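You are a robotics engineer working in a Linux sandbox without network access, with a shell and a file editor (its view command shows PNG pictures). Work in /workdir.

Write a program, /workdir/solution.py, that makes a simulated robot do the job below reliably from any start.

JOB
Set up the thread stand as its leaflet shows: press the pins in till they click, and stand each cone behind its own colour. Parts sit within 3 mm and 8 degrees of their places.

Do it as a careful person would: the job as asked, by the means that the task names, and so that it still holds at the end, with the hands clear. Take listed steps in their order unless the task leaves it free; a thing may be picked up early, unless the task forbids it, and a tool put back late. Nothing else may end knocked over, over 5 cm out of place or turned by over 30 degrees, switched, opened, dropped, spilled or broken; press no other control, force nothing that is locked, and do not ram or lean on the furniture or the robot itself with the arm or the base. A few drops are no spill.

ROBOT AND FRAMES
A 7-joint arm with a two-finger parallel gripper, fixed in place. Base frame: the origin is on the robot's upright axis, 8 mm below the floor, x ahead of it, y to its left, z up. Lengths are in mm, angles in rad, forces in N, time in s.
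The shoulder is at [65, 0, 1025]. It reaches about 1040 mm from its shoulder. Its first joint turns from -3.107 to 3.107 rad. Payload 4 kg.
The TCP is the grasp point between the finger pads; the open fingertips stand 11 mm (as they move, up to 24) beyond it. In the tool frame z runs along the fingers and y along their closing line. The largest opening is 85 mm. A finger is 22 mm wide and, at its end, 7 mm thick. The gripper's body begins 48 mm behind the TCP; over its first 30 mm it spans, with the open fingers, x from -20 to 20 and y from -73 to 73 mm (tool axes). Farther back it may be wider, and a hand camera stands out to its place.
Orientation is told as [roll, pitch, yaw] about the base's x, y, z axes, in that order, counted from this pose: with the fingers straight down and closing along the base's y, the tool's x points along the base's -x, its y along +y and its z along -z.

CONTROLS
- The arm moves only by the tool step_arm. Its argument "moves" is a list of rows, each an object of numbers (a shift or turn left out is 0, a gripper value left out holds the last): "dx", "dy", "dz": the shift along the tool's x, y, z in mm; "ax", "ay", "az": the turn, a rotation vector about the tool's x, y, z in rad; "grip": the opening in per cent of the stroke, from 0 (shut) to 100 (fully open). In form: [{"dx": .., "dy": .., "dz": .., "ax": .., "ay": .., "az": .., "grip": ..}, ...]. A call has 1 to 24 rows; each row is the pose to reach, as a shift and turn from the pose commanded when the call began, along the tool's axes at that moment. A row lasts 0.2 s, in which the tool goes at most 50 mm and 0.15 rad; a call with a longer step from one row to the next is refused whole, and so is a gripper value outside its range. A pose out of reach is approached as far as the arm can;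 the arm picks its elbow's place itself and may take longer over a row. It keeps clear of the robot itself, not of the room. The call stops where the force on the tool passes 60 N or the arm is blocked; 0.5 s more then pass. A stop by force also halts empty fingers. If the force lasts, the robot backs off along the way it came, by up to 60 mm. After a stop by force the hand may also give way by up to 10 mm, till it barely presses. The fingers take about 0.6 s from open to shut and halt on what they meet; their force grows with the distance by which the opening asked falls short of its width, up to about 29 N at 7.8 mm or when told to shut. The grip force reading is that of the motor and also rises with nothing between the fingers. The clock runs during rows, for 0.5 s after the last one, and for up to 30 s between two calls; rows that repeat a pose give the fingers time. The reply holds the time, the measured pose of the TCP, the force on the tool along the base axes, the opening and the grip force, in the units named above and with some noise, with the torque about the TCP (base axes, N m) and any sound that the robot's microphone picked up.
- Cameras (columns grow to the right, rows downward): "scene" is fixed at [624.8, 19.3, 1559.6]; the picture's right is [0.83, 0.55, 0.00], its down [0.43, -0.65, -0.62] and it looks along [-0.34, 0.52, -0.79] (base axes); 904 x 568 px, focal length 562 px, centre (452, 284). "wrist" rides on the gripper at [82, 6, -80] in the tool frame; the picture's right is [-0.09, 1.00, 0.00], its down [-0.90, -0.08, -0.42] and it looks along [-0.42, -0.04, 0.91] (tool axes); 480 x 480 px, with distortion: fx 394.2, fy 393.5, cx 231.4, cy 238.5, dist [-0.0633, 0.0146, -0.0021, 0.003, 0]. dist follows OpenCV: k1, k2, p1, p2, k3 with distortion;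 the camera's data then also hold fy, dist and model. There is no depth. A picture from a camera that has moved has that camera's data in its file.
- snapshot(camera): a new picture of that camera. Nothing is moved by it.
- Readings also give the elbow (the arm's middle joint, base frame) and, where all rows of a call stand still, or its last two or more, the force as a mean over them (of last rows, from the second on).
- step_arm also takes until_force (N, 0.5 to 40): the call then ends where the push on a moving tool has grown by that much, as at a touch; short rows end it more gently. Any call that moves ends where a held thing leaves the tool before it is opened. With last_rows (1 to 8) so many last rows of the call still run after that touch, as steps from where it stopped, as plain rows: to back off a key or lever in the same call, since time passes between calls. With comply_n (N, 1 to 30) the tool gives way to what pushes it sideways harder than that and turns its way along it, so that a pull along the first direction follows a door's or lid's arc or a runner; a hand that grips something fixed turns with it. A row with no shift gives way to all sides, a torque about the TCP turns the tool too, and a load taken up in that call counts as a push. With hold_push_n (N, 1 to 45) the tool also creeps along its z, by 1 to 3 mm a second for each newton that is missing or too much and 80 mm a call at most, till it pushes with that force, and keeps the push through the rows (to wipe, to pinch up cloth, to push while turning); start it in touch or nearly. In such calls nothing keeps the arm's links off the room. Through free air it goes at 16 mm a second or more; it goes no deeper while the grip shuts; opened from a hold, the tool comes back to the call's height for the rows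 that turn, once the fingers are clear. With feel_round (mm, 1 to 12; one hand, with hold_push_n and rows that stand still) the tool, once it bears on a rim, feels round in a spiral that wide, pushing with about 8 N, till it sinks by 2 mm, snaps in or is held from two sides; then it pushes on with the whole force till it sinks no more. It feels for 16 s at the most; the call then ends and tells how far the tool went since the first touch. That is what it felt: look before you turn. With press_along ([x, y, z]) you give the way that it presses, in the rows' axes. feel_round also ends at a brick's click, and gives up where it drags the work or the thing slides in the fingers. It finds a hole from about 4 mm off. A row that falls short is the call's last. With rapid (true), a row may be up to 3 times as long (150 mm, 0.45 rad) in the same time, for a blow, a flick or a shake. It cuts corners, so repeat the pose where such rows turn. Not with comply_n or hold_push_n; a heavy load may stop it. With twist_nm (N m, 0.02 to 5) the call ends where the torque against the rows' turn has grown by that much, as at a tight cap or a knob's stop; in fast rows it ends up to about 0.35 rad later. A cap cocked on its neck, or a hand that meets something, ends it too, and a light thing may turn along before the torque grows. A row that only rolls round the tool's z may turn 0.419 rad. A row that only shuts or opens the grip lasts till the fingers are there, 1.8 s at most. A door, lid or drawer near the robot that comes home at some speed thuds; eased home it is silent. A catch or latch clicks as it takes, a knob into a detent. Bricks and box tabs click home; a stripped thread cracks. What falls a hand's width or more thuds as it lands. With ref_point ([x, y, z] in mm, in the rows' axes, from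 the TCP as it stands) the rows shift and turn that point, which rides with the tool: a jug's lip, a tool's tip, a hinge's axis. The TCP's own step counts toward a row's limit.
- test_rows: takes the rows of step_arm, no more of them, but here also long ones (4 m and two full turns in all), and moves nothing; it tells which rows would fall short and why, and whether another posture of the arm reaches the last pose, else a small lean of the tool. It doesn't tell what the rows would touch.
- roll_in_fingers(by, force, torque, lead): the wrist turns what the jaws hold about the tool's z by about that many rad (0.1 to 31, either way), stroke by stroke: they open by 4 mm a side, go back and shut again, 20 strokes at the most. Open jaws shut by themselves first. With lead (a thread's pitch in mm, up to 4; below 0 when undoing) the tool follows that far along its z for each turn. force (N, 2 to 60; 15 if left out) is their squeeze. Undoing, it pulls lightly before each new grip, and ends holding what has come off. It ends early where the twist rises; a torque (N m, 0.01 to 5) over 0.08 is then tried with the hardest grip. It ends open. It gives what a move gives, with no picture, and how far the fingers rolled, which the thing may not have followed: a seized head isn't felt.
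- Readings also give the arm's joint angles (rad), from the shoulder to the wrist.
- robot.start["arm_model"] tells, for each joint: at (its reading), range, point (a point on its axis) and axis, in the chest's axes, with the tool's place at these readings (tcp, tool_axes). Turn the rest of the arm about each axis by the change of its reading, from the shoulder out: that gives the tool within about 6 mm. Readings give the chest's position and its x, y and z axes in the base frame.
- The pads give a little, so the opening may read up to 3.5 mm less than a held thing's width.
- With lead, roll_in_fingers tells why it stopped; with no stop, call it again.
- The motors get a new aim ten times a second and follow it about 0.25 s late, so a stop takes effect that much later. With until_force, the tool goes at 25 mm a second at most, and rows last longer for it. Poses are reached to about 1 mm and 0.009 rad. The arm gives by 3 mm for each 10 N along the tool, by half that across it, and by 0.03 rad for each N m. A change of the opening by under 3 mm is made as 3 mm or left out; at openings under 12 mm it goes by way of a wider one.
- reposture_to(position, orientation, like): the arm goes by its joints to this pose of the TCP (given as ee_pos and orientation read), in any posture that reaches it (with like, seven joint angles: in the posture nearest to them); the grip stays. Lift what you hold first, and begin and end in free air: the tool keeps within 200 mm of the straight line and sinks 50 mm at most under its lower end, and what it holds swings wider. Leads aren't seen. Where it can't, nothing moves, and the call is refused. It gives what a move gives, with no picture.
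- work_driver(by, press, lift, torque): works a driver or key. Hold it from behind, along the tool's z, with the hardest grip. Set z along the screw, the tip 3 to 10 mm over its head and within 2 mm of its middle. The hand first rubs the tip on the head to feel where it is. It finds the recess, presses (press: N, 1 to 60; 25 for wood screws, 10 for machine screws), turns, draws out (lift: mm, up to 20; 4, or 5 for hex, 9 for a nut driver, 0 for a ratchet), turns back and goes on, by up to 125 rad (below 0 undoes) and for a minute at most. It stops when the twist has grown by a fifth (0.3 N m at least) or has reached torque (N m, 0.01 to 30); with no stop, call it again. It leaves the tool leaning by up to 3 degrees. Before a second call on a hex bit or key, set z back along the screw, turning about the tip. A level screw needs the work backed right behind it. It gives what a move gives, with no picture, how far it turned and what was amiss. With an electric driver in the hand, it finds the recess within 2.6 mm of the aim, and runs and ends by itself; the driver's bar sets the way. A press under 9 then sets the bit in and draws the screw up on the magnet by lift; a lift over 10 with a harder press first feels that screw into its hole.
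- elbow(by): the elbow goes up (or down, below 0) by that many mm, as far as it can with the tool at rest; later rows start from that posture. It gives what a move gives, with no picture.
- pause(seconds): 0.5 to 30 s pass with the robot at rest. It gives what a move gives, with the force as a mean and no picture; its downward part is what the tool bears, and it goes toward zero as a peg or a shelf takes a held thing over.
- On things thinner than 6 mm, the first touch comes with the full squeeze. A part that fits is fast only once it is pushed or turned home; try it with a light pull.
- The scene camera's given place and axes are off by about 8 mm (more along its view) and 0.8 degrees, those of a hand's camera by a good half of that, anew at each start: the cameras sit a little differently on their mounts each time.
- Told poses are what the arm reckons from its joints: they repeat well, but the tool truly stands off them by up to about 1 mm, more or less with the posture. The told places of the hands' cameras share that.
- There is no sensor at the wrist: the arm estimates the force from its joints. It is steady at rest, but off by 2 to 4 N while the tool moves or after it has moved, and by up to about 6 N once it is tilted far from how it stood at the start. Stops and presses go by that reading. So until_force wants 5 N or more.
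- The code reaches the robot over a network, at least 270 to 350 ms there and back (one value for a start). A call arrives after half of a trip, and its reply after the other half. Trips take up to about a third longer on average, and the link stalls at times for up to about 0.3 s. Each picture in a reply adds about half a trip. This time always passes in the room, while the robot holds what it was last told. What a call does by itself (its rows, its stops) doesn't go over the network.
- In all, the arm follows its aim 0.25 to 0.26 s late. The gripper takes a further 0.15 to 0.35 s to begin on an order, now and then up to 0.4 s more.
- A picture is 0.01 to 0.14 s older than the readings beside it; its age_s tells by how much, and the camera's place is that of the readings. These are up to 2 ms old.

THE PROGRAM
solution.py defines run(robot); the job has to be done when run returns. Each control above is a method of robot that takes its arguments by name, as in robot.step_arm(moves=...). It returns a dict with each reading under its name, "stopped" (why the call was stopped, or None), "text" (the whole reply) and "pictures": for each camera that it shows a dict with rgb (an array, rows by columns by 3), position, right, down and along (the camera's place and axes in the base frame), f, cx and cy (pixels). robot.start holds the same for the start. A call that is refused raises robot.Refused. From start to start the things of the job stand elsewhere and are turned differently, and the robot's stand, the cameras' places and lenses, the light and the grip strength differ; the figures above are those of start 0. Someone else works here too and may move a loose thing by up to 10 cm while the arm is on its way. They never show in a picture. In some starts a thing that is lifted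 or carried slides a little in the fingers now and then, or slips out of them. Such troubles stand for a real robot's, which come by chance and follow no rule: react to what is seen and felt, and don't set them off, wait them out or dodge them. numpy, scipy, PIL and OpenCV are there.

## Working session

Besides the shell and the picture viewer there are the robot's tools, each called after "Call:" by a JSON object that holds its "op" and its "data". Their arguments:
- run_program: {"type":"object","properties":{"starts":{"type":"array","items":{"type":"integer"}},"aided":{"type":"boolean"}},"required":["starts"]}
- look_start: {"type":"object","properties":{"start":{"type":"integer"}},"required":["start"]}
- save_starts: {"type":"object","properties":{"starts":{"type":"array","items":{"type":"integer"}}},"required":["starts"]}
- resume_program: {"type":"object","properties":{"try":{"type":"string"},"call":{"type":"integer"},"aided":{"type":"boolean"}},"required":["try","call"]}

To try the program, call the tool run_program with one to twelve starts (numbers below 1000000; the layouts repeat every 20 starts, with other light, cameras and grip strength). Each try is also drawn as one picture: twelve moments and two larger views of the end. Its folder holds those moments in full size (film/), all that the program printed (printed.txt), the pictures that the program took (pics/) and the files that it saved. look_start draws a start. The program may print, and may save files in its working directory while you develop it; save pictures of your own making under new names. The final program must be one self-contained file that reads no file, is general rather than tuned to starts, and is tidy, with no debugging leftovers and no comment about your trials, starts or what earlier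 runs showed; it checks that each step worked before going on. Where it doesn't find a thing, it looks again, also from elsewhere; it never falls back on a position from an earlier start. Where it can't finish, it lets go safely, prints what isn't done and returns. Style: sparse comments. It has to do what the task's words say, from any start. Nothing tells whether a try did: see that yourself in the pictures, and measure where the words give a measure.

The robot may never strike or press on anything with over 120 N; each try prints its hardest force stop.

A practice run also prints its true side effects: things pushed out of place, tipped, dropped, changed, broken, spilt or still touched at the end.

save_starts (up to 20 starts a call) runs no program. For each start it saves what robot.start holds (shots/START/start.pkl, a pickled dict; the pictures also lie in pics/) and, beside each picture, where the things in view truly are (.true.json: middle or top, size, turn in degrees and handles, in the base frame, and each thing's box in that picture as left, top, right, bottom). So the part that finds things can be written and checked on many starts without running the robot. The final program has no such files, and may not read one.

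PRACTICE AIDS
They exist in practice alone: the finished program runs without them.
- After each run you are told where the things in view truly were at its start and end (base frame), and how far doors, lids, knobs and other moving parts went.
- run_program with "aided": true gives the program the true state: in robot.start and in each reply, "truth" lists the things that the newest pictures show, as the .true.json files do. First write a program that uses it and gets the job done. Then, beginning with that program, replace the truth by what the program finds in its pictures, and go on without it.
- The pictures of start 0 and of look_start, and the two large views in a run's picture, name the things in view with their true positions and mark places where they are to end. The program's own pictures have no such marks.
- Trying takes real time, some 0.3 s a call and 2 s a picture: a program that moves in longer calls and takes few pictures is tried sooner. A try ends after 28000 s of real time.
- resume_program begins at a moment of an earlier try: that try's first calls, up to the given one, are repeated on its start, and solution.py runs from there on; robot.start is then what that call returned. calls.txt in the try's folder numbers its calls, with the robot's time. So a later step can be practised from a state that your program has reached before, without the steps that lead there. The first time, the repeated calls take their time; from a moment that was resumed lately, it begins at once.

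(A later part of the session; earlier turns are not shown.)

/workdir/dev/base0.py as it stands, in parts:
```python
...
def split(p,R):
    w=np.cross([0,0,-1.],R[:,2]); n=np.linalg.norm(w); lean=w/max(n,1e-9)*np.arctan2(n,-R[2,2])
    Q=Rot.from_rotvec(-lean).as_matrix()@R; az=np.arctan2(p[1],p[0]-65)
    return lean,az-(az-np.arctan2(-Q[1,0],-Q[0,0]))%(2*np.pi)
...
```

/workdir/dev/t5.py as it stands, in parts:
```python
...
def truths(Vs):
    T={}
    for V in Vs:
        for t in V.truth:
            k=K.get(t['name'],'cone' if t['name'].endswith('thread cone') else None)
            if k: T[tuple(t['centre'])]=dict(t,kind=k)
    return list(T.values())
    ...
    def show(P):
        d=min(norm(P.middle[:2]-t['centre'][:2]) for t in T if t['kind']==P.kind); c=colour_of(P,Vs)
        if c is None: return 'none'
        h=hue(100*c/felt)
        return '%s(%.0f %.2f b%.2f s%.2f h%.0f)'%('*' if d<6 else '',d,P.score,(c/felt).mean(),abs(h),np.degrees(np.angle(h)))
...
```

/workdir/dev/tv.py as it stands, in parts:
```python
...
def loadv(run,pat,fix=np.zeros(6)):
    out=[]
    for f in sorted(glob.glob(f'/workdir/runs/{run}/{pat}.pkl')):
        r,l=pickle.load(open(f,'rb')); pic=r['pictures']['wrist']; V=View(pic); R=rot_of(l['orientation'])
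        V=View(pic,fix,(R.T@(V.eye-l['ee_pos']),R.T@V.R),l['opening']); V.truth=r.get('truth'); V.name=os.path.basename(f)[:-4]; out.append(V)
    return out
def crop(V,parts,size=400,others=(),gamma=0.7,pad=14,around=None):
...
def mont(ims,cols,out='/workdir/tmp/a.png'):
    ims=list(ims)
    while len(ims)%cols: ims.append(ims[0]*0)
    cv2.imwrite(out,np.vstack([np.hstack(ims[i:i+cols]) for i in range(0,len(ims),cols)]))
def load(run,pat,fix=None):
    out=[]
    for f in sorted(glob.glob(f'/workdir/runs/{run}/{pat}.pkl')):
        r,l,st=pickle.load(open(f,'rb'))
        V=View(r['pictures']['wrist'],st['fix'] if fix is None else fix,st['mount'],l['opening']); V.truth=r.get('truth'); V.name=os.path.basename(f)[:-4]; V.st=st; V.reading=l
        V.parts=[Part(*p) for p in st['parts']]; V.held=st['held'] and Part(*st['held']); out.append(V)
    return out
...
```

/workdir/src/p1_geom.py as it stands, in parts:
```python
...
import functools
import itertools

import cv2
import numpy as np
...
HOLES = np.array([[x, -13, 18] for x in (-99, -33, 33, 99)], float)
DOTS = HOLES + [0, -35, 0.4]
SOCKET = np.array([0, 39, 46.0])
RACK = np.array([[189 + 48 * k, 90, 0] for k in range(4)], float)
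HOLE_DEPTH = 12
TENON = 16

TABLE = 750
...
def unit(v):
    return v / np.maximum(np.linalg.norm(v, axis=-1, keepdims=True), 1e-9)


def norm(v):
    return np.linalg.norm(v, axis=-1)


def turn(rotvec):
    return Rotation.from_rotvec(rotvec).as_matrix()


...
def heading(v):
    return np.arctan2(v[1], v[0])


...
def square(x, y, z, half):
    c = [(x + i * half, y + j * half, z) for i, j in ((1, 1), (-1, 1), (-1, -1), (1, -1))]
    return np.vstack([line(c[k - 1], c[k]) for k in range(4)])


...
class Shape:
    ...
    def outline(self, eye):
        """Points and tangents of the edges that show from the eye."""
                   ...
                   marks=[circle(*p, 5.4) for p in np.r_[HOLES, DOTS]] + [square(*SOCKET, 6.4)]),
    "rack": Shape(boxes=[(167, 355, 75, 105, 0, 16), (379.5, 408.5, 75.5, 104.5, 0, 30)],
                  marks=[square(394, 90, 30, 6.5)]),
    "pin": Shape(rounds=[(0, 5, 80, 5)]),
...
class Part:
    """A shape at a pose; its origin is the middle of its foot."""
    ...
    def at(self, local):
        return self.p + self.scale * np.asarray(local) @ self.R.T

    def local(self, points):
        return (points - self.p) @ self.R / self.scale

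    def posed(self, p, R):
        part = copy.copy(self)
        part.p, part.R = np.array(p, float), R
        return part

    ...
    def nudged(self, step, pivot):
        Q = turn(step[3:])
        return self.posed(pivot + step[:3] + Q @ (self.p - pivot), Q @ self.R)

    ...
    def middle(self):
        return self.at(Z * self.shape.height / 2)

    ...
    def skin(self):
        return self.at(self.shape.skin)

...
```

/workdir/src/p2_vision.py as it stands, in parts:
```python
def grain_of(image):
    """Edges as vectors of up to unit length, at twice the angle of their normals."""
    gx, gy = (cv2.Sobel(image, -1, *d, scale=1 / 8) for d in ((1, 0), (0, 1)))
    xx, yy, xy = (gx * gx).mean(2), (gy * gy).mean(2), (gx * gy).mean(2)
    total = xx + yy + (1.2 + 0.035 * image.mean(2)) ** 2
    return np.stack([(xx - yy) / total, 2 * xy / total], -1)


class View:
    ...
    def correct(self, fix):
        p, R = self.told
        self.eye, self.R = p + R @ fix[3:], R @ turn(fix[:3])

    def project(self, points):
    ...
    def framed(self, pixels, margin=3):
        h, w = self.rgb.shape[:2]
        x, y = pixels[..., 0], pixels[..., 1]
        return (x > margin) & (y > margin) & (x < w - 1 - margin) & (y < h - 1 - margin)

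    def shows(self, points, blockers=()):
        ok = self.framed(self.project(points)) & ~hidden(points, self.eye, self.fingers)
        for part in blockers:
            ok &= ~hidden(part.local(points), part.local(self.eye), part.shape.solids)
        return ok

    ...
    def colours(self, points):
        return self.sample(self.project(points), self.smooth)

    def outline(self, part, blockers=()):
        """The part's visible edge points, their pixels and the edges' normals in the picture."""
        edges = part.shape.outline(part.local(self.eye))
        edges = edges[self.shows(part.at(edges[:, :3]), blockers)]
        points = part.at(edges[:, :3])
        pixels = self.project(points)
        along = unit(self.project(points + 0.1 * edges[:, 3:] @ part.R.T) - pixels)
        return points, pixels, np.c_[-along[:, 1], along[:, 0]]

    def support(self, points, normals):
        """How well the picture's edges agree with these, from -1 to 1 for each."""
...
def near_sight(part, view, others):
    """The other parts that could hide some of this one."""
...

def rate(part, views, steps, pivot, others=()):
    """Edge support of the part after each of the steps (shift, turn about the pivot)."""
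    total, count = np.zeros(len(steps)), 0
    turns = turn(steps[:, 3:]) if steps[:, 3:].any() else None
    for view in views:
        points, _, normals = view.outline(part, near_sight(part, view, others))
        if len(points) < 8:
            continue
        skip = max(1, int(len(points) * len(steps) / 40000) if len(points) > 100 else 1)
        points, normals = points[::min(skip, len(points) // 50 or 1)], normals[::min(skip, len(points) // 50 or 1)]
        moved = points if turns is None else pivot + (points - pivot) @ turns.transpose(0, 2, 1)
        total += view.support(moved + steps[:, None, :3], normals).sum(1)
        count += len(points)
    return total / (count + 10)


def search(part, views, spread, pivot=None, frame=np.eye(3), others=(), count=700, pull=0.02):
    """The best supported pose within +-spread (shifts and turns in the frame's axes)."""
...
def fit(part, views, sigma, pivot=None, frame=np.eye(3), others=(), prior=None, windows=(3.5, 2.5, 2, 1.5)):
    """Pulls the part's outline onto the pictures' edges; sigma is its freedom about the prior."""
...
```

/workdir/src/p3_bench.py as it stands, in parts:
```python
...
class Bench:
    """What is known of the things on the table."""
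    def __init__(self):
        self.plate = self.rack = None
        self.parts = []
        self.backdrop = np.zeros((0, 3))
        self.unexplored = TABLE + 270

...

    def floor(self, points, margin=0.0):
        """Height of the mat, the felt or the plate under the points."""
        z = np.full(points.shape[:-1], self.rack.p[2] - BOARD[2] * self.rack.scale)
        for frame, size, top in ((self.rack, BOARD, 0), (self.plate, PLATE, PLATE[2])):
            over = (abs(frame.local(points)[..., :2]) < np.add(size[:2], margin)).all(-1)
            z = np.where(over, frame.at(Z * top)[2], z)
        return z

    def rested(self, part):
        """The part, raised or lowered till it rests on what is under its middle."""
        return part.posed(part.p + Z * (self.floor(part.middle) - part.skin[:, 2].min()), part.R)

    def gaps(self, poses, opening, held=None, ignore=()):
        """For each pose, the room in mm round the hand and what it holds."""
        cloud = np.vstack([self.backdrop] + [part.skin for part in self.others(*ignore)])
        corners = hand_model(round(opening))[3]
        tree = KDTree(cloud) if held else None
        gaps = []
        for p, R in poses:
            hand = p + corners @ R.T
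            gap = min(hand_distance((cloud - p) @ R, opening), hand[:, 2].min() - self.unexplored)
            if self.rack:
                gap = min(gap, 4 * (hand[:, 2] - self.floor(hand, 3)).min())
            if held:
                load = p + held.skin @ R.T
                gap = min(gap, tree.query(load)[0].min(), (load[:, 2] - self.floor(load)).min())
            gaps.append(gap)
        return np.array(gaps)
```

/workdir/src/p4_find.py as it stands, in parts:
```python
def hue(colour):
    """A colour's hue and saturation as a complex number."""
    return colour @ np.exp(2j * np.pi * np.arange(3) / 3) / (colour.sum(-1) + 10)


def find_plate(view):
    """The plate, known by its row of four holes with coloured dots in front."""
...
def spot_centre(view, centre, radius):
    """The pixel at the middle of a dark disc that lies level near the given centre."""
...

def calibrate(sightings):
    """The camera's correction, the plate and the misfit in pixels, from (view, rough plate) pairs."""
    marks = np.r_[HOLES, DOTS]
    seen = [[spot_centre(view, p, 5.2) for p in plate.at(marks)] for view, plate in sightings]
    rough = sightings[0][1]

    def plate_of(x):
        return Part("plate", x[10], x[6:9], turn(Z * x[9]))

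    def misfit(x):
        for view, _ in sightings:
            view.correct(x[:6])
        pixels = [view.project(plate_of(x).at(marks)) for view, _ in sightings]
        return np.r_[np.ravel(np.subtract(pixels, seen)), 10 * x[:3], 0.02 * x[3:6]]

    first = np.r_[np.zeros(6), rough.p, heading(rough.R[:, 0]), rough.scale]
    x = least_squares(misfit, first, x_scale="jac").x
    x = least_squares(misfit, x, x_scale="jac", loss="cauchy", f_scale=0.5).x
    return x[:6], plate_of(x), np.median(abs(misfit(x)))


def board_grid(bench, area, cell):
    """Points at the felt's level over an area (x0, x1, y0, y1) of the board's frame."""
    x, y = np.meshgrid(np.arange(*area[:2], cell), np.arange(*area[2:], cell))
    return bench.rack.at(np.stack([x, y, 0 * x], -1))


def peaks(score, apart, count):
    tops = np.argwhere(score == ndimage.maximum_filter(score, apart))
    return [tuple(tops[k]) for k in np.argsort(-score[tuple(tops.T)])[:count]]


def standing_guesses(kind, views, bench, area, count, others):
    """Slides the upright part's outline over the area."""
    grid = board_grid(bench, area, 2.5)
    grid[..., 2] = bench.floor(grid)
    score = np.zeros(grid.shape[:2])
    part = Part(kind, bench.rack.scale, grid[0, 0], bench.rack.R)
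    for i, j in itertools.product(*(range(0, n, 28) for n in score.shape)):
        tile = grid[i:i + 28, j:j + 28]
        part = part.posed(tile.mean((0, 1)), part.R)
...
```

```bash
cd /workdir && python - <<'EOF'
f='src/p4_find.py'; t=open(f).read()
a=t.index('def calibrate('); 
t=t[:a]+'''def calibrate(sightings):
    """The camera's correction, the plate and the misfit in pixels, from (view, rough plate) pairs."""
    marks, seen = np.r_[HOLES, DOTS], []
    for view, plate in sightings:
        clear = marks[view.framed(view.project(plate.at(marks)), 14) & view.shows(plate.at(marks))]
        seen.append((view, clear, np.reshape([spot_centre(view, p, 5.2) for p in plate.at(clear)], (-1, 2))))

    def plate_of(x):
        return Part("plate", x[10], x[6:9], turn(Z * x[9]))

    def misfit(x):
        errors = [10 * x[:3], 0.02 * x[3:6]]
        for view, clear, pixels in seen:
            view.correct(x[:6])
            errors.append((view.project(plate_of(x).at(clear)) - pixels).ravel())
        return np.concatenate(errors)

    rough = sightings[0][1]
    x = least_squares(misfit, np.r_[np.zeros(6), rough.p, heading(rough.R[:, 0]), rough.scale], x_scale="jac").x
    x = least_squares(misfit, x, x_scale="jac", loss="cauchy", f_scale=0.7).x
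    return x[:6], plate_of(x), np.median(abs(misfit(x)))


def board_grid(bench, area, cell):
    """Points on the floor over an area (x0, x1, y0, y1) of the board's frame."""
    x, y = np.meshgrid(np.arange(*area[:2], cell), np.arange(*area[2:], cell))
    grid = bench.rack.at(np.stack([x, y, 0 * x], -1))
    grid[..., 2] = bench.floor(grid)
    return grid


def felt_colour(views, bench):
    points = board_grid(bench, (-400, 400, -120, 120), 10).reshape(-1, 3)
    return np.median(np.vstack([view.colours(points[view.shows(points)]) for view in views]), 0)


def backdrop(views, bench):
    """Points on the leaflet: it leans back from where the mat's green ends behind the board."""
    grid = board_grid(bench, (-450, 451, 146, 400), 5)[:, ::3]
    green, seen = np.zeros((2, *grid.shape[:2]), bool)
    for view in views:
        inside = view.framed(view.project(grid))
        green |= inside & (greenness(view.colours(grid) / bench.felt) > 0.04)
        seen |= inside
    covered = ndimage.binary_opening(ndimage.binary_closing(seen & ~green, np.ones((3, 3))), np.ones((2, 7)))
    feet = grid[ndimage.binary_dilation(covered & (covered.cumsum(0) == 1), np.ones((1, 9)))]
    return (feet[:, None] + np.arange(0, 265, 15)[:, None] * (Z + 0.55 * bench.rack.R[:, 1])).reshape(-1, 3)


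def peaks(score, apart, count):
    tops = np.argwhere((score == ndimage.maximum_filter(score, apart)) & (score > 0))
    return [tuple(tops[k]) for k in np.argsort(-score[tuple(tops.T)])[:count]]


def vacant(grid, bench):
    """Where no known part stands."""
    taken = np.vstack([part.skin[:, :2] for part in (bench.plate, *bench.parts)])
    return KDTree(taken).query(grid[..., :2], distance_upper_bound=9)[0] > 8


def standing_guesses(kind, views, bench, area, count):
    """Slides the upright part's outline over the area."""
    grid = board_grid(bench, area, 2.5)
    score = np.zeros(grid.shape[:2])
    part = Part(kind, bench.rack.scale, grid[0, 0], bench.rack.R)
    for i, j in itertools.product(*(range(0, n, 28) for n in score.shape)):
        tile = grid[i:i + 28, j:j + 28]
        part = part.posed(tile.mean((0, 1)), part.R)
        shifts = tile.reshape(-1, 3) - part.p
        score[i:i + 28, j:j + 28] = rate(part, views, np.c_[shifts, 0 * shifts], part.p).reshape(tile.shape[:2])
    return [part.posed(grid[ij], part.R) for ij in peaks(score * vacant(grid, bench), 11, count)]


def lying_guesses(kind, stance, views, bench, area, count):
    """Turns and slides the outline of a part that lies flat over a picture made from above."""
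    cell, board = 1.5, bench.rack
    part = Part(kind, 1.0, np.zeros(3), stance)
    part.p = -part.middle * [1, 1, 0] - Z * part.skin[:, 2].min()
    edges = part.shape.outline(part.local(Z * 2000))
    points, tangents = part.at(edges[:, :3]), edges[:, 3:] @ stance.T
    flat = abs(tangents[:, 2]) < 0.7
    grid = board_grid(bench, np.add(area, [-60, 60, -60, 60]), cell)
    grain, seen = 0, 0.5
    for view in views:
        pixels = view.project(grid + Z * board.scale * np.median(points[:, 2])).astype(np.float32)
        inside = view.framed(pixels, 6)[..., None]
        grain = grain + inside * grain_of(cv2.remap(view.smooth, pixels, None, cv2.INTER_LINEAR))
        seen = seen + inside
    grain = (grain / seen).astype(np.float32)
    half = int(norm(points).max() / cell) + 2
    best, best_yaw = np.zeros((2, *grid.shape[:2]))
    for yaw in np.arange(0, np.pi * (1 if kind in ("pin", "bar") else 2), 1.5 / half):
        x, y, _ = np.round(half + turn(Z * yaw) @ points[flat].T / cell).astype(int)
        angle = 2 * (heading(tangents[flat].T) + yaw)
        pattern = np.zeros((2, 2 * half + 1, 2 * half + 1), np.float32)
        pattern[:, y, x] = -np.cos(angle), -np.sin(angle)
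        score = sum(cv2.filter2D(grain[..., k], -1, pattern[k], borderType=cv2.BORDER_CONSTANT) for k in (0, 1))
        best_yaw[score > best] = yaw
        best = np.maximum(best, score)
    return [Part(kind, board.scale, grid[ij] + board.scale * R @ part.p, R @ stance)
            for ij in peaks(best * vacant(grid, bench), 15, count) for R in [board.R @ turn(Z * best_yaw[ij])]]


def colour_of(part, views, bench):
    """The part's colour as a multiple of the felt's, or None where it doesn't show."""
    points = part.middle + 0.6 * (part.skin - part.middle)
    samples = np.vstack([view.colours(points[view.shows(points, near_sight(part, view, bench.others(part)))])
                         for view in views])
    return np.median(samples, 0) / bench.felt if len(samples) > 10 else None


def suits(kind, colour):
    """Whether a part of this kind could have that colour."""
    if colour is None:
        return False
    if kind == "holder":
        return colour.mean() < 0.75 and abs(hue(colour)) < 0.07
    if kind == "cone":
        return abs(hue(colour)) > 0.05
    if kind == "bar":
        return 0.6 < colour.mean() < 1.35 and greenness(colour) > 0.015
    return 0.45 < colour.mean() < 1.3 and greenness(colour) < 0.035


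def settle(guess, views, bench):
    """The guess fitted to the pictures; where that fits badly, it is also tried askew."""
    others, long = bench.others(), guess.kind == "bar" or guess.tilt > 1
    spread = [4, 4, 3, 0, 0, 0.03] if long else [2, 2, 0, 0, 0, 0.8 * (guess.kind == "mast")]
    sigma = [4, 4, 2, 0.03, 0.03, 0.2] if long else [3, 3, 0.7, 0.004, 0.004, 0.2]
    best = fit(search(guess, views, spread, others=others), views, sigma, others=others)
    tips = []
    if guess.kind == "holder" and not long:
        tips = [turn(Z * a) @ X * 0.35 for a in heading(bench.rack.R[:, 0]) + np.arange(8) * np.pi / 4]
    elif guess.kind == "bar":
        tips = [guess.R[:, 0] * a for a in (-0.5, -0.25, 0, 0.25, 0.5)]
    elif long:
        tips = [unit(np.cross(Z, guess.R[:, 2])) * a for a in (-0.15, 0, 0.15)]
    least = best.score + 0.04
    for tip in tips if best.score < 0.6 else ():
        spread = [5, 5, 6, 0.12, 0.06, 0.03] if guess.kind == "bar" else [6, 6, 7, 0.12, 0.12, 0]
        other = search(guess.nudged(np.r_[0, 0, 0, tip], guess.middle), views, spread, frame=guess.R, others=others)
        other = fit(other, views, [4, 4, 4, 0.1, 0.1, 0.1], others=others)
        if other.score > least:
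            best, least = other, other.score
    return best


def locate(kind, views, bench, area, count):
    """Adds up to that many parts of this kind to the bench, standing ones first."""
    for lying in (False, True):
        if lying:
            guesses = lying_guesses(kind, turn(Y * KIT[kind].repose), views, bench, area, 6)
        else:
            guesses = standing_guesses(kind, views, bench, area, 2 * count + 6) if kind != "bar" else []
        found = [settle(guess, views, bench) for guess in guesses if suits(kind, colour_of(guess, views, bench))]
        for part in sorted(found, key=lambda part: -part.score):
            if count and part.score > KIT[kind].likeness and all(norm(part.middle - p.middle) > 14 for p in bench.parts):
                part.colour = colour_of(part, views, bench)
                bench.parts.append(part)
                count -= 1
        if not count:
            return
'''
t=t.replace('''(colour.sum(-1) + 10)
''','''(colour.sum(-1) + 0.1)


def greenness(colour):
    return (hue(colour) * np.exp(-2.65j)).real
''')
open(f,'w').write(t)
f='src/p1_geom.py'; t=open(f).read()
t=t.replace('''TENON = 16
''','''
# count; ways it fits turned about its axis; height and width where it is held; how far it slides
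# into its seat; its tilt when it lies flat; the least score at which a find is believed
Spec = namedtuple("Spec", "count ways hold width travel repose likeness")
KIT = {
    "pin": Spec(4, 24, 56, 10, HOLE_DEPTH, np.pi / 2, 0.36),
    "holder": Spec(4, 24, 16, 29, 68, 1.69, 0.38),
    "cone": Spec(4, 24, 72, 43, 68, 1.66, 0.4),
    "mast": Spec(1, 4, 140, 12, 28, np.pi / 2, 0.38),
    "bar": Spec(1, 2, 13.5, 18, 16, 0, 0.42),
}
''').replace('import itertools\n','import itertools\nfrom collections import namedtuple\n')
open(f,'w').write(t)
f='src/p3_bench.py'; t=open(f).read()
t=t.replace("self.plate = self.rack = None","self.plate = self.rack = self.felt = None")
a=t.index("    def rested"); b=t.index("    def gaps"); t=t[:a]+t[b:]
open(f,'w').write(t)
EOF
cat > dev/t6.py <<'EOF'
from t5 import *
ims=[]
for s in sys.argv[1:]:
    t0=time.time()
    if s in '0 35 3 8 10 41'.split():
        C=loadv(f'005_start{s}','cal0[02579]'); S=[(V,find_plate(V)) for V in C]; S=[x for x in S if x[1]]; fix,P,m=calibrate(S); Vs=loadv(f'005_start{s}','sur[0-5]',fix)
    else:
        C=load(f'012_start{s}','v*plate',np.zeros(6)); S=[(V,find_plate(V)) for V in C]; S=[x for x in S if x[1]]; fix,P,m=calibrate(S); Vs=load(f'012_start{s}','v*overview',fix)
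    f2,P,m=calibrate([(V,P) for V in [x[0] for x in S]+Vs])
    T=truths(Vs); b=Bench(); b.plate=P; b.rack=Part('rack',P.scale,P.p,P.R)
    r=fit(search(b.rack,Vs,[4,4,0,0,0,0]),Vs,[3,3,.1,.0,.0,.005],pivot=b.rack.at([300,90,0])); print(s,'fix',f2[3:],f2[3:]-fix[3:],'m%.2f s%.4f'%(m,P.scale),P.p,'rack',b.rack.local(r.at([300,90,0])))
    b.rack=r; b.felt=felt_colour(Vs,b); b.backdrop=backdrop(Vs,b); q=r.local(b.backdrop); 
    if len(q): print('   leaflet',len(q),q.min(0),q.max(0))
    b.parts=[settle(Part('pin',r.scale,b.rack.at(p),r.R),Vs,b) for p in RACK]
    for k in ('cone','holder','bar','mast'): locate(k,Vs,b,(-480,520,-200,200),KIT[k].count)
    o=[]
    for p in b.parts:
        t=min((t for t in T if t['kind']==p.kind),key=lambda t:norm(p.middle[:2]-t['centre'][:2]))
        o.append('%s %.2f d%.1f z%.0f'%(p.kind[0],p.score,norm(p.middle[:2]-t['centre'][:2]),p.middle[2]-t['centre'][2]+5.7*(p.kind=='bar'))+(' T%.0f/%d'%(np.degrees(p.tilt),t['tilt']) if t['tilt'] or p.tilt>.02 else '')+(' y%.0f'%((np.degrees(heading(p.R[:,0]))-t['yaw']+45)%90-45) if p.kind in('mast','bar') else ''))
    print('  ',len(o),' | '.join(o),'%.0fs'%(time.time()-t0))
    pickle.dump(([(p.kind,p.scale,p.p,p.R) for p in b.others()],b.backdrop,b.felt),open(f'/workdir/tmp/bench{s}.pkl','wb'))
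EOF
cd dev; (OMP_NUM_THREADS=1 python t6.py 2 4 5 6 7 11 14 15 16 > ../tmp/o1 2>&1 &  OMP_NUM_THREADS=1 python t6.py 17 18 19 0 35 3 8 10 41 > ../tmp/o2 2>&1; wait); cat ../tmp/o1 ../tmp/o2
```

```text
2 fix [-3.31 -3.39 -1.73] [-0.15 -1.    0.31] m0.09 s0.9645 [287.79 546.98 754.38] rack [301.34  89.13  -0.01]
   leaflet 648 [-120.  241.   -8.] [285.   391.42 256.4 ]
   14 p 0.54 d0.9 z0 | p 0.54 d1.2 z0 | p 0.55 d0.7 z0 | p 0.50 d0.8 z-1 | c 0.67 d0.1 z0 | c 0.64 d0.7 z1 | c 0.63 d0.7 z1 | c 0.61 d0.5 z0 | h 0.76 d0.5 z0 | h 0.74 d0.6 z0 | h 0.70 d0.3 z0 | h 0.66 d0.7 z-1 | b 0.63 d0.4 z-0 y-0 | m 0.55 d0.8 z0 y-0 11s
4 fix [-2.26 -0.96 -8.21] [-0.01 -0.08 -0.2 ] m0.10 s0.9355 [314.42 561.61 745.09] rack [300.91  89.19  -0.01]
   leaflet 1620 [-105.  241.   -8.] [270.   430.92 264.58]
   14 p 0.48 d1.1 z-0 | p 0.49 d0.7 z-0 | p 0.47 d0.7 z-0 | p 0.44 d1.0 z-1 | c 0.64 d0.7 z-1 | c 0.63 d0.3 z-1 | c 0.61 d0.6 z-1 | c 0.59 d1.5 z-1 | h 0.72 d1.2 z0 | h 0.71 d0.7 z-0 | h 0.67 d0.3 z-1 T15/16 | h 0.65 d0.6 z0 T18/23 | b 0.60 d0.8 z-1 T2/0 y-1 | m 0.53 d2.0 z-0 y-2 14s
5 fix [0.52 1.92 3.48] [-0.44  0.42  2.46] m0.12 s0.9504 [265.42 517.4  754.7 ] rack [300.92  89.29  -0.03]
   leaflet 972 [-180.  196.   -8.] [375.   383.57 260.31]
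   14 p 0.47 d1.1 z1 | p 0.53 d1.4 z1 | p 0.56 d1.4 z1 | p 0.48 d1.6 z1 | c 0.66 d1.3 z0 | c 0.64 d1.8 z0 | c 0.63 d1.2 z1 | c 0.61 d1.4 z0 | h 0.82 d1.1 z1 | h 0.77 d1.2 z2 | h 0.76 d1.4 z2 | h 0.75 d1.8 z1 | b 0.62 d2.6 z0 T3/0 y-1 | m 0.57 d1.6 z-0 y1 14s
6 fix [-5.65  0.35 -2.57] [ 0.21 -0.65  1.4 ] m0.10 s0.9411 [240.98 529.22 753.32] rack [300.96  89.14  -0.06]
   leaflet 828 [-300.  241.   -8.] [ 15.   405.03 262.97]
   14 p 0.47 d0.8 z-0 | p 0.55 d1.3 z0 | p 0.58 d0.7 z0 | p 0.50 d0.6 z-0 | c 0.67 d1.2 z-0 | c 0.64 d0.3 z0 | c 0.63 d0.5 z1 | c 0.60 d0.0 z-0 | h 0.83 d0.7 z-0 | h 0.77 d1.2 z-1 | h 0.76 d0.6 z-1 | h 0.75 d0.9 z0 | b 0.61 d1.2 z0 y-1 | m 0.70 d1.1 z-1 y1 14s
7 fix [-3.51  2.58 -5.26] [ 0.   -0.14  0.82] m0.10 s0.9943 [313.23 528.63 749.67] rack [301.34  89.12  -0.02]
   leaflet 1242 [-390.  186.   -8.] [150.   357.05 248.45]
   14 p 0.53 d0.8 z1 | p 0.50 d0.6 z1 | p 0.51 d0.7 z1 | p 0.42 d0.4 z0 | c 0.66 d1.0 z0 | c 0.62 d0.6 z-0 | c 0.62 d0.5 z1 | c 0.56 d0.8 z0 | h 0.81 d0.2 z1 | h 0.78 d0.7 z1 | h 0.75 d0.5 z1 | h 0.66 d0.5 z1 | b 0.69 d1.1 z-0 T2/0 y-0 | m 0.41 d632.2 z-95 T87/0 y-10 18s
11 fix [ 3.82 -0.87 -1.69] [ 0.22  0.04 -0.07] m0.08 s0.9418 [307.34 476.56 739.3 ] rack [301.35  89.11  -0.01]
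   leaflet 2880 [-180.  211.   -8.] [285.   429.92 262.76]
   14 p 0.43 d0.7 z-0 | p 0.45 d1.5 z0 | p 0.43 d0.1 z0 | p 0.37 d1.0 z0 | c 0.61 d0.3 z-0 | c 0.59 d0.6 z-0 | c 0.58 d0.7 z-0 | c 0.58 d1.2 z-1 | h 0.68 d0.5 z-1 | h 0.65 d0.3 z-0 | h 0.64 d0.0 z-0 | h 0.62 d0.8 z-1 T23/25 | b 0.57 d0.5 z0 T4/0 y0 | m 0.47 d0.9 z0 y-2 14s
14 fix [-1.78 -1.19  6.02] [ 0.08  0.51 -0.77] m0.08 s0.9369 [273.94 515.26 751.31] rack [301.08  89.14  -0.02]
   14 p 0.50 d0.9 z-2 | p 0.49 d0.6 z-1 | p 0.46 d0.4 z-1 | p 0.44 d0.2 z-1 | c 0.63 d0.8 z-1 | c 0.60 d0.8 z-1 | c 0.59 d0.5 z-1 | c 0.58 d0.9 z-1 | h 0.80 d0.9 z-1 | h 0.77 d0.2 z-2 | h 0.75 d0.1 z-0 | h 0.65 d0.3 z-0 T17/23 | b 0.69 d0.5 z-1 T3/0 y-1 | m 0.59 d0.8 z-1 y1 13s
15 fix [-3.45  2.21  4.6 ] [0.66 0.64 0.85] m0.08 s0.9277 [229.98 495.03 754.23] rack [301.41  89.29   0.02]
   leaflet 1548 [-150.  226.   -8.] [285.   407.18 266.88]
   14 p 0.58 d1.2 z1 | p 0.57 d1.0 z1 | p 0.56 d1.3 z1 | p 0.49 d0.9 z0 | c 0.68 d0.7 z1 | c 0.66 d0.2 z1 | c 0.66 d0.6 z-0 | c 0.62 d0.4 z1 | h 0.75 d0.2 z-0 | h 0.74 d0.7 z-0 | h 0.68 d1.0 z0 T17/18 | h 0.67 d0.5 z0 | b 0.71 d0.7 z1 T2/0 y-0 | m 0.63 d0.2 z1 y1 14s
16 fix [-2.39 -0.48  4.54] [-0.3  -0.08 -0.92] m0.08 s0.9412 [317.02 577.23 742.67] rack [301.3   89.27  -0.04]
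   leaflet 1296 [-135.  221.   -8.] [210.   400.02 262.94]
   14 p 0.55 d0.9 z0 | p 0.56 d1.7 z0 | p 0.57 d1.1 z-0 | p 0.49 d1.5 z-1 | c 0.64 d1.2 z-1 | c 0.64 d1.4 z-0 | c 0.63 d1.2 z-1 | c 0.58 d1.9 z-1 | h 0.74 d1.8 z0 | h 0.72 d1.1 z-0 | h 0.72 d1.1 z-0 | h 0.66 d1.8 z0 | b 0.63 d1.1 z-0 y0 | m 0.59 d0.9 z0 y2 13s
17 fix [-4.58 -3.49 -5.78] [-0.88 -0.79  1.8 ] m0.11 s0.9269 [297.38 483.04 756.08] rack [301.6   89.21  -0.04]
   leaflet 2106 [-210.  221.   -8.] [330.   422.32 267.12]
   14 p 0.55 d1.3 z1 | p 0.48 d1.3 z0 | p 0.49 d0.6 z1 | p 0.48 d0.8 z1 | c 0.64 d1.2 z-0 | c 0.61 d2.1 z-1 | c 0.60 d1.5 z0 | c 0.59 d1.5 z-1 | h 0.74 d0.9 z-1 | h 0.74 d1.3 z-0 | h 0.70 d0.8 z-0 | h 0.67 d1.0 z-0 | b 0.57 d1.4 z1 y-0 | m 0.57 d1.1 z-0 y1 15s
18 fix [ 1.32 -6.78 -1.29] [ 0.55  0.28 -0.68] m0.05 s0.9888 [260.54 518.04 749.41] rack [301.51  89.14  -0.02]
   leaflet 936 [-255.  236.   -8.] [270.   387.85 249.9 ]
   14 p 0.50 d0.8 z0 | p 0.55 d0.8 z-0 | p 0.53 d0.3 z0 | p 0.46 d0.6 z-0 | c 0.67 d0.6 z-1 | c 0.65 d1.0 z-0 | c 0.63 d0.8 z0 | c 0.62 d0.7 z-0 | h 0.78 d0.7 z-1 | h 0.77 d0.4 z-1 | h 0.76 d0.2 z-0 T16/16 | h 0.75 d0.1 z-0 | b 0.64 d0.5 z-0 y-0 | m 0.46 d820.6 z-94 T94/0 y-15 20s
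19 fix [-3.88 -1.   -5.2 ] [-0.07 -0.53 -0.69] m0.09 s0.9652 [204.21 565.23 752.71] rack [301.4   89.41  -0.03]
   leaflet 1296 [-360.  191.   -8.] [225.   426.31 256.21]
   14 p 0.49 d0.2 z-1 | p 0.56 d0.2 z-1 | p 0.56 d0.4 z-1 | p 0.50 d0.5 z-1 | c 0.70 d0.5 z-0 | c 0.68 d0.7 z0 | c 0.67 d0.4 z-1 | c 0.62 d0.8 z-1 | h 0.80 d0.2 z0 | h 0.80 d0.3 z0 | h 0.79 d0.4 z0 | h 0.77 d0.2 z0 | b 0.65 d0.5 z0 T4/0 y0 | m 0.66 d0.3 z-1 y3 13s
0 fix [-3.34 -1.33 -0.51] [ 0.37 -0.49  1.22] m0.13 s0.9262 [283.22 561.19 754.31] rack [302.02  89.44  -0.01]
   leaflet 720 [ 15. 266.  -8.] [360.   427.43 267.33]
   14 p 0.48 d0.7 z-1 | p 0.42 d0.5 z-2 | p 0.45 d1.5 z-1 | p 0.45 d0.9 z-1 | c 0.63 d0.9 z-2 | c 0.63 d0.9 z-3 | c 0.60 d0.6 z-2 | c 0.60 d0.1 z-3 | h 0.75 d0.7 z-2 | h 0.69 d0.4 z-2 T20/22 | h 0.67 d1.2 z-1 | h 0.66 d1.1 z-1 | b 0.63 d0.8 z-1 y0 | m 0.58 d122.1 z-81 T89/0 y-41 20s
35 fix [-0.9   1.56 -1.56] [-0.34 -0.23  0.21] m0.08 s0.9275 [229.77 495.34 754.04] rack [300.93  89.63   0.02]
   leaflet 792 [ -0. 226.  -8.] [285.   397.22 266.95]
   14 p 0.46 d1.6 z1 | p 0.44 d1.1 z1 | p 0.48 d1.3 z1 | p 0.46 d1.2 z1 | c 0.64 d1.1 z-0 | c 0.60 d0.3 z-0 | c 0.58 d0.8 z-0 | c 0.57 d0.9 z1 | h 0.71 d0.4 z-0 | h 0.66 d0.3 z0 | h 0.65 d0.5 z-0 | h 0.65 d0.8 z-0 T17/18 | b 0.64 d2.8 z0 T24/28 y0 | m 0.56 d0.6 z0 y2 12s
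3 fix [-0.43 -3.03  3.29] [-0.19 -0.66 -0.26] m0.11 s0.9833 [522.71 261.29 755.57] rack [302.22  89.36  -0.01]
   leaflet 1530 [-195.  201.   -8.] [345.   373.63 251.32]
   14 p 0.57 d0.4 z0 | p 0.52 d0.6 z0 | p 0.57 d0.4 z1 | p 0.49 d0.5 z0 | c 0.66 d1.1 z-1 | c 0.65 d0.6 z-0 | c 0.65 d0.5 z-0 | c 0.60 d0.6 z-0 | h 0.82 d0.4 z0 | h 0.77 d0.3 z0 | h 0.70 d0.4 z1 | h 0.57 d0.5 z0 | b 0.67 d0.3 z-0 y-0 | m 0.64 d0.5 z-0 y-1 14s
8 fix [-4.35 -3.18  5.86] [ 0.74 -0.03 -1.61] m0.11 s0.9943 [375.54 485.4  740.95] rack [301.66  89.67  -0.03]
   leaflet 756 [-135.  251.   -8.] [360.   397.06 248.47]
   14 p 0.52 d1.8 z-1 | p 0.54 d1.4 z-1 | p 0.51 d2.2 z-1 | p 0.48 d1.9 z-1 | c 0.63 d1.1 z-1 | c 0.63 d1.1 z-0 | c 0.62 d0.8 z-0 | c 0.57 d0.9 z-0 | h 0.79 d2.0 z0 | h 0.75 d1.2 z-0 | h 0.73 d1.1 z0 | h 0.73 d1.4 z-0 | b 0.69 d1.2 z1 y-0 | m 0.62 d1.8 z0 y-0 12s
10 fix [ 1.52  1.7  -1.32] [ 0.14 -0.13 -0.33] m0.06 s0.9470 [377.16 549.63 742.34] rack [301.35  89.56  -0.04]
   leaflet 3996 [-300.  231.   -8.] [255.   499.1  261.28]
   14 p 0.48 d0.7 z1 | p 0.45 d1.0 z0 | p 0.47 d0.7 z-0 | p 0.45 d0.4 z0 | c 0.62 d0.9 z-0 | c 0.62 d0.8 z-1 | c 0.62 d1.2 z0 | c 0.58 d0.4 z-0 | h 0.76 d0.2 z-1 | h 0.76 d0.2 z-1 | h 0.70 d0.3 z0 | h 0.70 d0.7 z-0 | b 0.59 d0.2 z1 y0 | m 0.47 d100.3 z-84 T91/0 y-19 20s
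41 fix [ 0.25  1.54 -4.6 ] [-1.21  0.74  0.66] m0.10 s0.9564 [324.41 438.32 752.78] rack [301.06  89.29  -0.02]
   leaflet 1710 [-90. 221.  -8.] [360.   402.64 258.62]
   14 p 0.57 d1.6 z-0 | p 0.59 d1.9 z0 | p 0.60 d1.5 z0 | p 0.55 d1.6 z-0 | c 0.69 d1.6 z-1 | c 0.67 d1.6 z-1 | c 0.67 d1.8 z-2 | c 0.62 d0.8 z-1 | h 0.78 d1.0 z1 | h 0.76 d1.2 z0 | h 0.74 d1.8 z-1 T19/21 | h 0.72 d1.6 z0 | b 0.64 d1.4 z-1 T4/0 y0 | m 0.65 d1.3 z-1 y-3 14s
```

```bash
cd /workdir && python - <<'EOF'
f='src/p4_find.py'; t=open(f).read()
t=t.replace('''    green, seen = np.zeros((2, *grid.shape[:2]), bool)
    for view in views:
        inside = view.framed(view.project(grid))
        green |= inside & (greenness(view.colours(grid) / bench.felt) > 0.04)
        seen |= inside
    covered = ndimage.binary_opening(ndimage.binary_closing(seen & ~green, np.ones((3, 3))), np.ones((2, 7)))
    feet = grid[ndimage.binary_dilation(covered & (covered.cumsum(0) == 1), np.ones((1, 9)))]
''','''    green = np.any([view.framed(view.project(grid)) & (greenness(view.colours(grid) / bench.felt) > 0.04)
                    for view in views], 0)
    covered = ndimage.binary_opening(~green, np.ones((2, 7)))
    covered[-1] = True
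    feet = grid[ndimage.minimum_filter1d(covered.argmax(0), 9), np.arange(grid.shape[1])]
''')
t=t.replace('''        score[i:i + 28, j:j + 28] = rate(part, views, np.c_[shifts, 0 * shifts], part.p).reshape(tile.shape[:2])
''','''        support = rate(part, views, np.c_[shifts, 0 * shifts], part.p, doubt=100)
        score[i:i + 28, j:j + 28] = support.reshape(tile.shape[:2])
''')
t=t.replace("(bench.plate, *bench.parts)])","(bench.plate, *bench.parts)])")
open(f,'w').write(t)
f='src/p2_vision.py'; t=open(f).read()
t=t.replace("def rate(part, views, steps, pivot, others=()):","def rate(part, views, steps, pivot, others=(), doubt=10):").replace("return total / (count + 10)","return total / (count + doubt)")
t=t.replace('''        skip = max(1, int(len(points) * len(steps) / 40000) if len(points) > 100 else 1)
        points, normals = points[::min(skip, len(points) // 50 or 1)], normals[::min(skip, len(points) // 50 or 1)]
''','''        skip = max(1, len(points) // 55)
        points, normals = points[::skip], normals[::skip]
''')
open(f,'w').write(t)
EOF
cat > dev/t7.py <<'EOF'
from t5 import *
def bench(s):
    P,bd,felt=pickle.load(open(f'/workdir/tmp/bench{s}.pkl','rb')); b=Bench(); P=[Part(*p) for p in P]; b.plate,b.rack=P[:2]; b.parts=P[2:]; b.backdrop=bd; b.felt=felt; b.unexplored=0; return b
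if __name__=='__main__':
  print(np.mean([[b.plate.local(p.middle) for p in b.parts[:4]] for b in map(bench,(2,4,5,6,7,11,14,15,16,17,18,19))],0))
  print([b.plate.local(b.parts[-1].middle) for b in map(bench,(2,16,19,3,41))])
  ims=[]
  for s in (7,18,0,10):
    b=bench(s); b.parts=b.parts[:-1]
    Vs=load(f'012_start{s}','v*overview') if s in(7,18) else loadv(f'005_start{s}','sur[0-5]',pickle.load(open(f'/workdir/runs/005_start{s}/calib.pkl','rb'))[0])
    t=[t for t in truths(Vs) if t['kind']=='mast'][0]
    for g in standing_guesses('mast',Vs,b,(-480,520,-200,200),5):
        p=settle(g,Vs,b); c=colour_of(g,Vs,b); print(s,'%.0f %.2f'%(norm(g.p[:2]-t['centre'][:2]),p.score),c,suits('mast',c))
    g.p[:2]=t['centre'][:2]; g.p[2]=b.rack.p[2]; p=settle(g,Vs,b); print('true',p.score,b.rack.local(p.p)); ims+=[crop(V,[p],300) for V in Vs[3:]]
  mont(ims,6)
EOF
cd dev; python t7.py
```

```text
[[189.79  89.16  40.26]
 [237.64  89.18  40.2 ]
 [285.9   89.12  40.39]
 [333.71  89.13  39.93]]
[array([373.9 , 101.08,  93.06]), array([394.69,  89.01,  93.05]), array([395.37,  89.43,  92.32]), array([395.15,  89.2 ,  92.9 ]), array([395.21,  88.94,  92.29])]
7 125 0.27 [1.42 1.23 1.09] True
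7 98 0.24 [1.22 1.13 1.04] True
7 12 0.34 [0.9  0.88 0.79] True
7 167 0.27 [1.31 1.16 1.06] True
7 847 0.36 [0.71 1.03 0.83] False
true 0.5713294693836246 [393.5   89.03   0.98]
18 145 0.24 [1.24 1.11 0.95] True
18 9 0.35 [0.7  0.69 0.59] True
18 194 0.25 [1.14 1.08 0.92] True
18 216 0.24 [1.06 1.04 0.94] True
18 74 0.17 [0.96 0.97 0.96] True
true 0.6052802635248711 [393.68  90.72  -1.22]
0 2 0.63 [0.56 0.6  0.57] True
0 27 0.20 [0.7  0.94 0.81] False
0 81 0.29 [0.67 0.91 0.78] False
0 413 0.24 [1.66 1.68 1.67] False
0 91 0.29 [0.67 0.91 0.78] False
true 0.6312926204460396 [396.23  68.08   0.41]
10 396 0.22 [0.81 0.81 0.81] True
10 11 0.33 [0.53 0.58 0.53] True
10 372 0.16 [0.84 0.84 0.84] True
10 354 0.19 [0.83 0.84 0.84] True
10 283 0.19 [0.93 0.93 0.93] True
true 0.6099663006469999 [370.01  76.98  -0.42]
```

View /workdir/tmp/a.png

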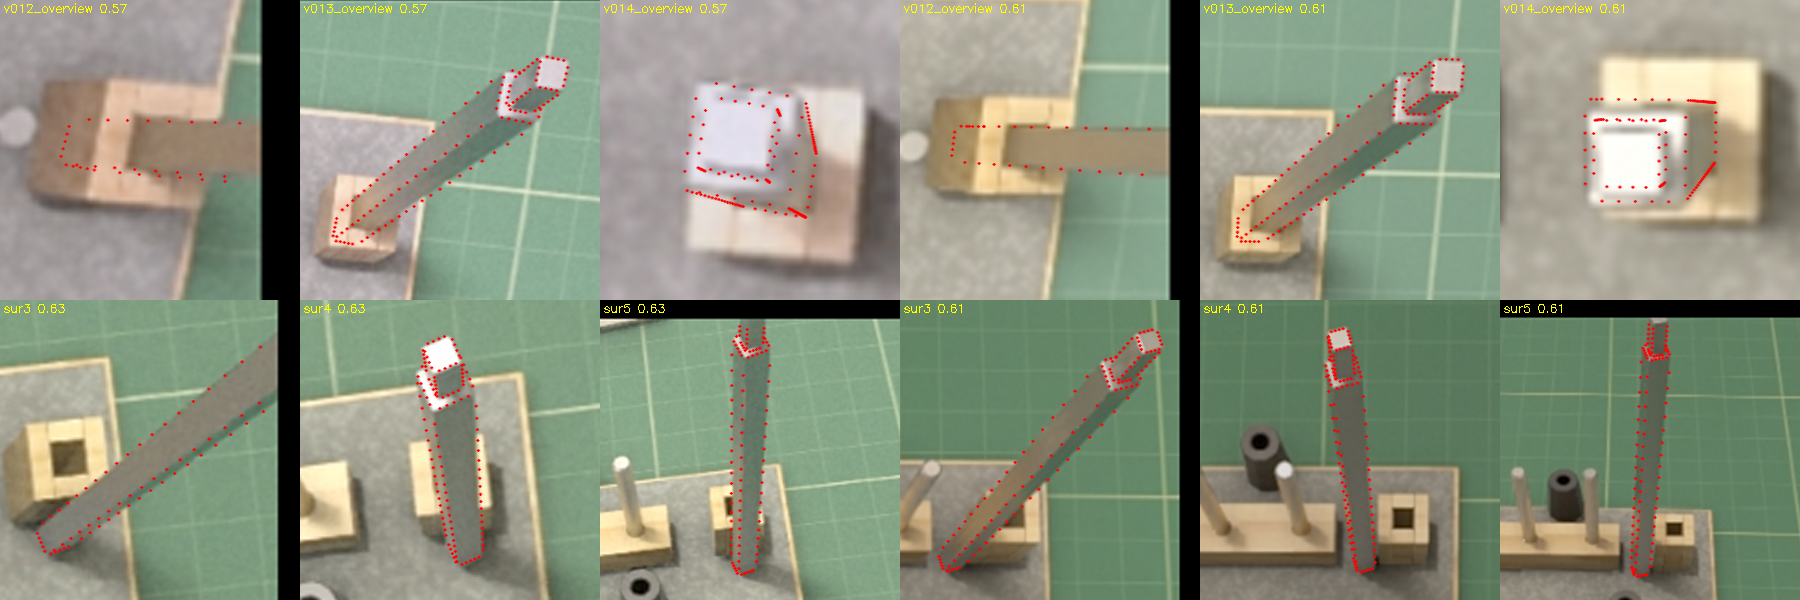

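```bash
cd /workdir && python - <<'EOF'
f='src/p1_geom.py'; t=open(f).read()
t=t.replace("RACK = np.array([[189 + 48 * k, 90, 0] for k in range(4)], float)","RACK = np.array([[190 + 48 * k, 89.2, 0] for k in range(4)])")
t=t.replace("(167, 355, 75, 105, 0, 16), (379.5, 408.5, 75.5, 104.5, 0, 30)","(168, 356, 74.2, 104.2, 0, 16), (380.7, 409.7, 74.7, 103.7, 0, 30)").replace("square(394, 90, 30, 6.5)","square(395.2, 89.2, 30, 6.5)")
open(f,'w').write(t)
f='src/p2_vision.py'; t=open(f).read()
t=t.replace('''        edges = part.shape.outline(part.local(self.eye))
        edges = edges[self.shows(part.at(edges[:, :3]), blockers)]
''','''        eye = part.local(self.eye)
        edges = part.shape.outline(eye)
        end_on = abs((unit(edges[:, :3] - eye) * edges[:, 3:]).sum(1)) > 0.99
        edges = edges[~end_on & self.shows(part.at(edges[:, :3]), blockers)]
''')
open(f,'w').write(t)
f='src/p4_find.py'; t=open(f).read()
t=t.replace("grid = board_grid(bench, area, 2.5)","grid = board_grid(bench, area, 1.3 if kind == \"mast\" else 2.5)")
a=t.index('def settle(')
t=t[:a]+'''def settle(guess, views, bench):
    """The guess fitted to the pictures; where that fits badly, it is also tried askew."""
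    others, kind = bench.others(), guess.kind
    flat = kind == "bar" or guess.tilt > 1
    if kind == "bar":
        tips, spread = [guess.R[:, 0] * a for a in (-0.5, -0.25, 0, 0.25, 0.5)], [5, 5, 6, 0.12, 0.06, 0.03]
    elif flat:
        tips, spread = [unit(np.cross(Z, guess.R[:, 2])) * a for a in (-0.15, 0, 0.15)], [8, 5, 6, 0.04, 0.08, 0]
    elif kind == "holder":
        tips, spread = [guess.R @ turn(Z * k * np.pi / 4) @ X * 0.35 for k in range(8)], [6, 6, 7, 0.12, 0.12, 0]
    else:
        tips, spread = [Z * a for a in (-0.52, 0, 0.52)], [3, 3, 0, 0.02, 0.02, 0.26 * (kind == "mast")]
    best = search(guess, views, [4, 4, 3, 0, 0, 0.03] if flat else [3, 3, 0, 0, 0, 0], others=others)
    best = fit(best, views, [4, 4, 2, 0.02, 0.02, 0.2] if flat else [3, 3, 0.7, 0.004, 0.004, 0.2], others=others)
    least = best.score + 0.04
    for tip in tips if best.score < 0.6 else ():
        other = search(guess.nudged(np.r_[0, 0, 0, tip], guess.middle), views, spread, frame=guess.R, others=others)
        other = fit(other, views, [4, 4, 4, 0.1, 0.1, 0.1], others=others)
        if other.score > least:
            best, least = other, other.score
    return best


def overlaps(part, other):
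    core = other.local(part.middle + 0.5 * (part.skin - part.middle))
    inside = np.any([(core @ planes[:, :3].T < planes[:, 3] + 2).all(1) for planes in other.shape.solids], 0)
    return inside.mean() > 0.3


def locate(kind, views, bench, area, earlier=()):
    """Adds the missing parts of this kind to the bench, standing ones first.

    What looks like a fallen part in the earlier views too is only a pattern on the table.
    """
    for lying in (False, True)[kind == "bar":]:
        if not bench.missing(kind):
            return
        if lying:
            guesses = lying_guesses(kind, turn(Y * KIT[kind].repose), views, bench, area, 8)
        else:
            guesses = standing_guesses(kind, views, bench, area, 2 * bench.missing(kind) + 6)
        found = [settle(guess, views, bench) for guess in guesses if suits(kind, colour_of(guess, views, bench))]
        for part in found if lying and kind != "bar" else ():
            part.score -= max(0, fit(part, earlier, [1, 1, 1, 0, 0, 0]).score - 0.2) if earlier else 0.2
        for part in sorted(found, key=lambda part: -part.score):
            if bench.missing(kind) and part.score > KIT[kind].likeness:
                if not any(overlaps(part, other) for other in bench.others()):
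                    part.colour = colour_of(part, views, bench)
                    bench.parts.append(part)
'''
t=t.replace("(bench.plate, *bench.parts)])","bench.others(bench.rack)])")
open(f,'w').write(t)
f='src/p3_bench.py'; t=open(f).read()
t=t.replace('''    def floor(''','''    def missing(self, kind):
        return KIT[kind].count - sum(part.kind == kind for part in self.parts)

    def floor(''')
open(f,'w').write(t)
f='dev/t6.py'; t=open(f).read()
t=t.replace("print(s,'fix'","0 and print(s,'fix'").replace("print('   leaflet',len(q),q.min(0),q.max(0))","print(s,'leaflet',len(q),q[::18*6,1].astype(int))").replace("' | '.join(o)","' | '.join(o[3:4]+o[7:8]+o[11:])")
open(f,'w').write(t)
EOF
cd dev; (OMP_NUM_THREADS=1 python t6.py 2 4 5 6 7 11 14 15 16 > ../tmp/o1 2>&1 &  OMP_NUM_THREADS=1 python t6.py 17 18 19 0 35 3 8 10 41 > ../tmp/o2 2>&1; wait); cat ../tmp/o1 ../tmp/o2
```

```text
2 leaflet 1098 [255 250 245 240 240 240 240 240 240 250 250]
   14 p 0.56 d0.9 z-2 | c 0.62 d0.5 z0 | h 0.67 d0.7 z-0 | b 0.63 d0.4 z-0 y-0 | m 0.61 d0.9 z0 y1 20s
4 leaflet 1098 [285 285 285 285 275 255 240 240 240 290 295]
   14 p 0.43 d1.0 z-1 | c 0.59 d1.5 z-1 | h 0.65 d0.6 z0 T18/23 | b 0.60 d0.8 z-1 T1/0 y-1 | m 0.57 d1.2 z0 y1 24s
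5 leaflet 1098 [280 280 280 275 195 195 195 195 195 200 300]
   14 p 0.48 d1.6 z1 | c 0.60 d1.5 z0 | h 0.75 d1.8 z1 | b 0.62 d2.3 z0 T2/0 y-1 | m 0.60 d1.9 z0 y2 24s
6 leaflet 1098 [255 255 240 240 240 250 265 280 280 280 290]
   14 p 0.49 d0.7 z-0 | c 0.60 d0.0 z-0 | h 0.75 d0.9 z0 | b 0.62 d1.3 z0 y-1 | m 0.69 d1.0 z-1 y1 23s
7 leaflet 1098 [235 185 185 185 190 195 195 260 260 270 280]
   14 p 0.48 d0.3 z-2 | c 0.57 d0.9 z0 | h 0.68 d0.5 z1 | b 0.69 d1.1 z-0 T2/0 y-0 | m 0.58 d0.5 z1 y1 19s
11 leaflet 1098 [260 260 265 275 250 225 210 210 230 310 320]
   14 p 0.42 d0.9 z-3 T2/0 | c 0.58 d0.7 z-0 | h 0.62 d0.8 z-1 T23/25 | b 0.55 d0.2 z0 T2/0 y0 | m 0.49 d0.6 z-0 y1 25s
14 leaflet 1098 [255 255 255 265 265 275 285 285 285 295 305]
   14 p 0.44 d0.2 z-1 | c 0.57 d0.7 z-1 | h 0.66 d0.3 z-0 T17/23 | b 0.69 d0.4 z-1 T2/0 y-1 | m 0.65 d0.8 z-1 y0 24s
15 leaflet 1098 [255 250 250 250 245 235 225 225 225 260 260]
   14 p 0.53 d0.6 z1 T2/0 | c 0.62 d0.3 z1 | h 0.68 d1.0 z0 T17/18 | b 0.71 d0.7 z1 T1/0 y-0 | m 0.63 d0.2 z1 y1 25s
16 leaflet 1098 [265 255 250 250 240 215 215 215 260 260 260]
   14 p 0.54 d1.7 z-1 T2/0 | c 0.63 d2.2 z0 T1/0 | h 0.66 d1.8 z0 | b 0.64 d1.2 z-0 y0 | m 0.59 d1.0 z0 y2 23s
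17 leaflet 1098 [260 260 260 220 220 220 230 245 260 275 285]
   14 p 0.47 d0.8 z1 | c 0.59 d1.6 z-1 | h 0.67 d1.0 z-0 | b 0.58 d1.4 z1 y-0 | m 0.57 d1.1 z-0 y1 20s
18 leaflet 1098 [270 270 270 245 240 235 235 235 235 285 285]
   14 p 0.53 d1.1 z-4 T3/0 | c 0.62 d0.7 z-0 | h 0.76 d0.2 z-0 T16/16 | b 0.64 d0.5 z-1 y-0 | m 0.66 d0.7 z-1 y0 22s
19 leaflet 1098 [320 285 195 190 190 190 190 190 320 315 315]
   14 p 0.55 d0.6 z-2 | c 0.62 d0.8 z-1 | h 0.77 d0.2 z0 | b 0.65 d0.4 z0 T3/0 y0 | m 0.67 d0.3 z-1 y1 22s
0 leaflet 1098 [261 251 251 246 246 246 246 261 266 276 276]
   14 p 0.50 d0.6 z-3 T2/0 | c 0.60 d0.6 z-2 | h 0.66 d1.1 z-1 | b 0.64 d0.8 z-1 y0 | m 0.63 d0.9 z-1 y-1 21s
35 leaflet 1098 [210 210 210 210 210 210 210 225 225 250 255]
   14 p 0.46 d1.2 z1 | c 0.58 d0.8 z-0 | h 0.65 d0.8 z-0 T17/18 | b 0.63 d2.8 z0 T24/28 y0 | m 0.56 d0.6 z0 y2 23s
3 leaflet 1098 [245 245 250 225 220 210 200 200 200 310 315]
Traceback (most recent call last):
  File "/workdir/dev/t6.py", line 15, in <module>
    for k in ('cone','holder','bar','mast'): locate(k,Vs,b,(-480,520,-200,200),KIT[k].count)
                                             ~~~~~~^^^^^^^^^^^^^^^^^^^^^^^^^^^^^^^^^^^^^^^^^
  File "/workdir/src/p4_find.py", line 218, in locate
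    part.score -= max(0, fit(part, earlier, [1, 1, 1, 0, 0, 0]).score - 0.2) if earlier else 0.2
                         ~~~^^^^^^^^^^^^^^^^^^^^^^^^^^^^^^^^^^^
  File "/workdir/src/p2_vision.py", line 158, in fit
    blockers = [near_sight(part, view, others) for view in views]
                                                           ^^^^^
TypeError: 'int' object is not iterable
```

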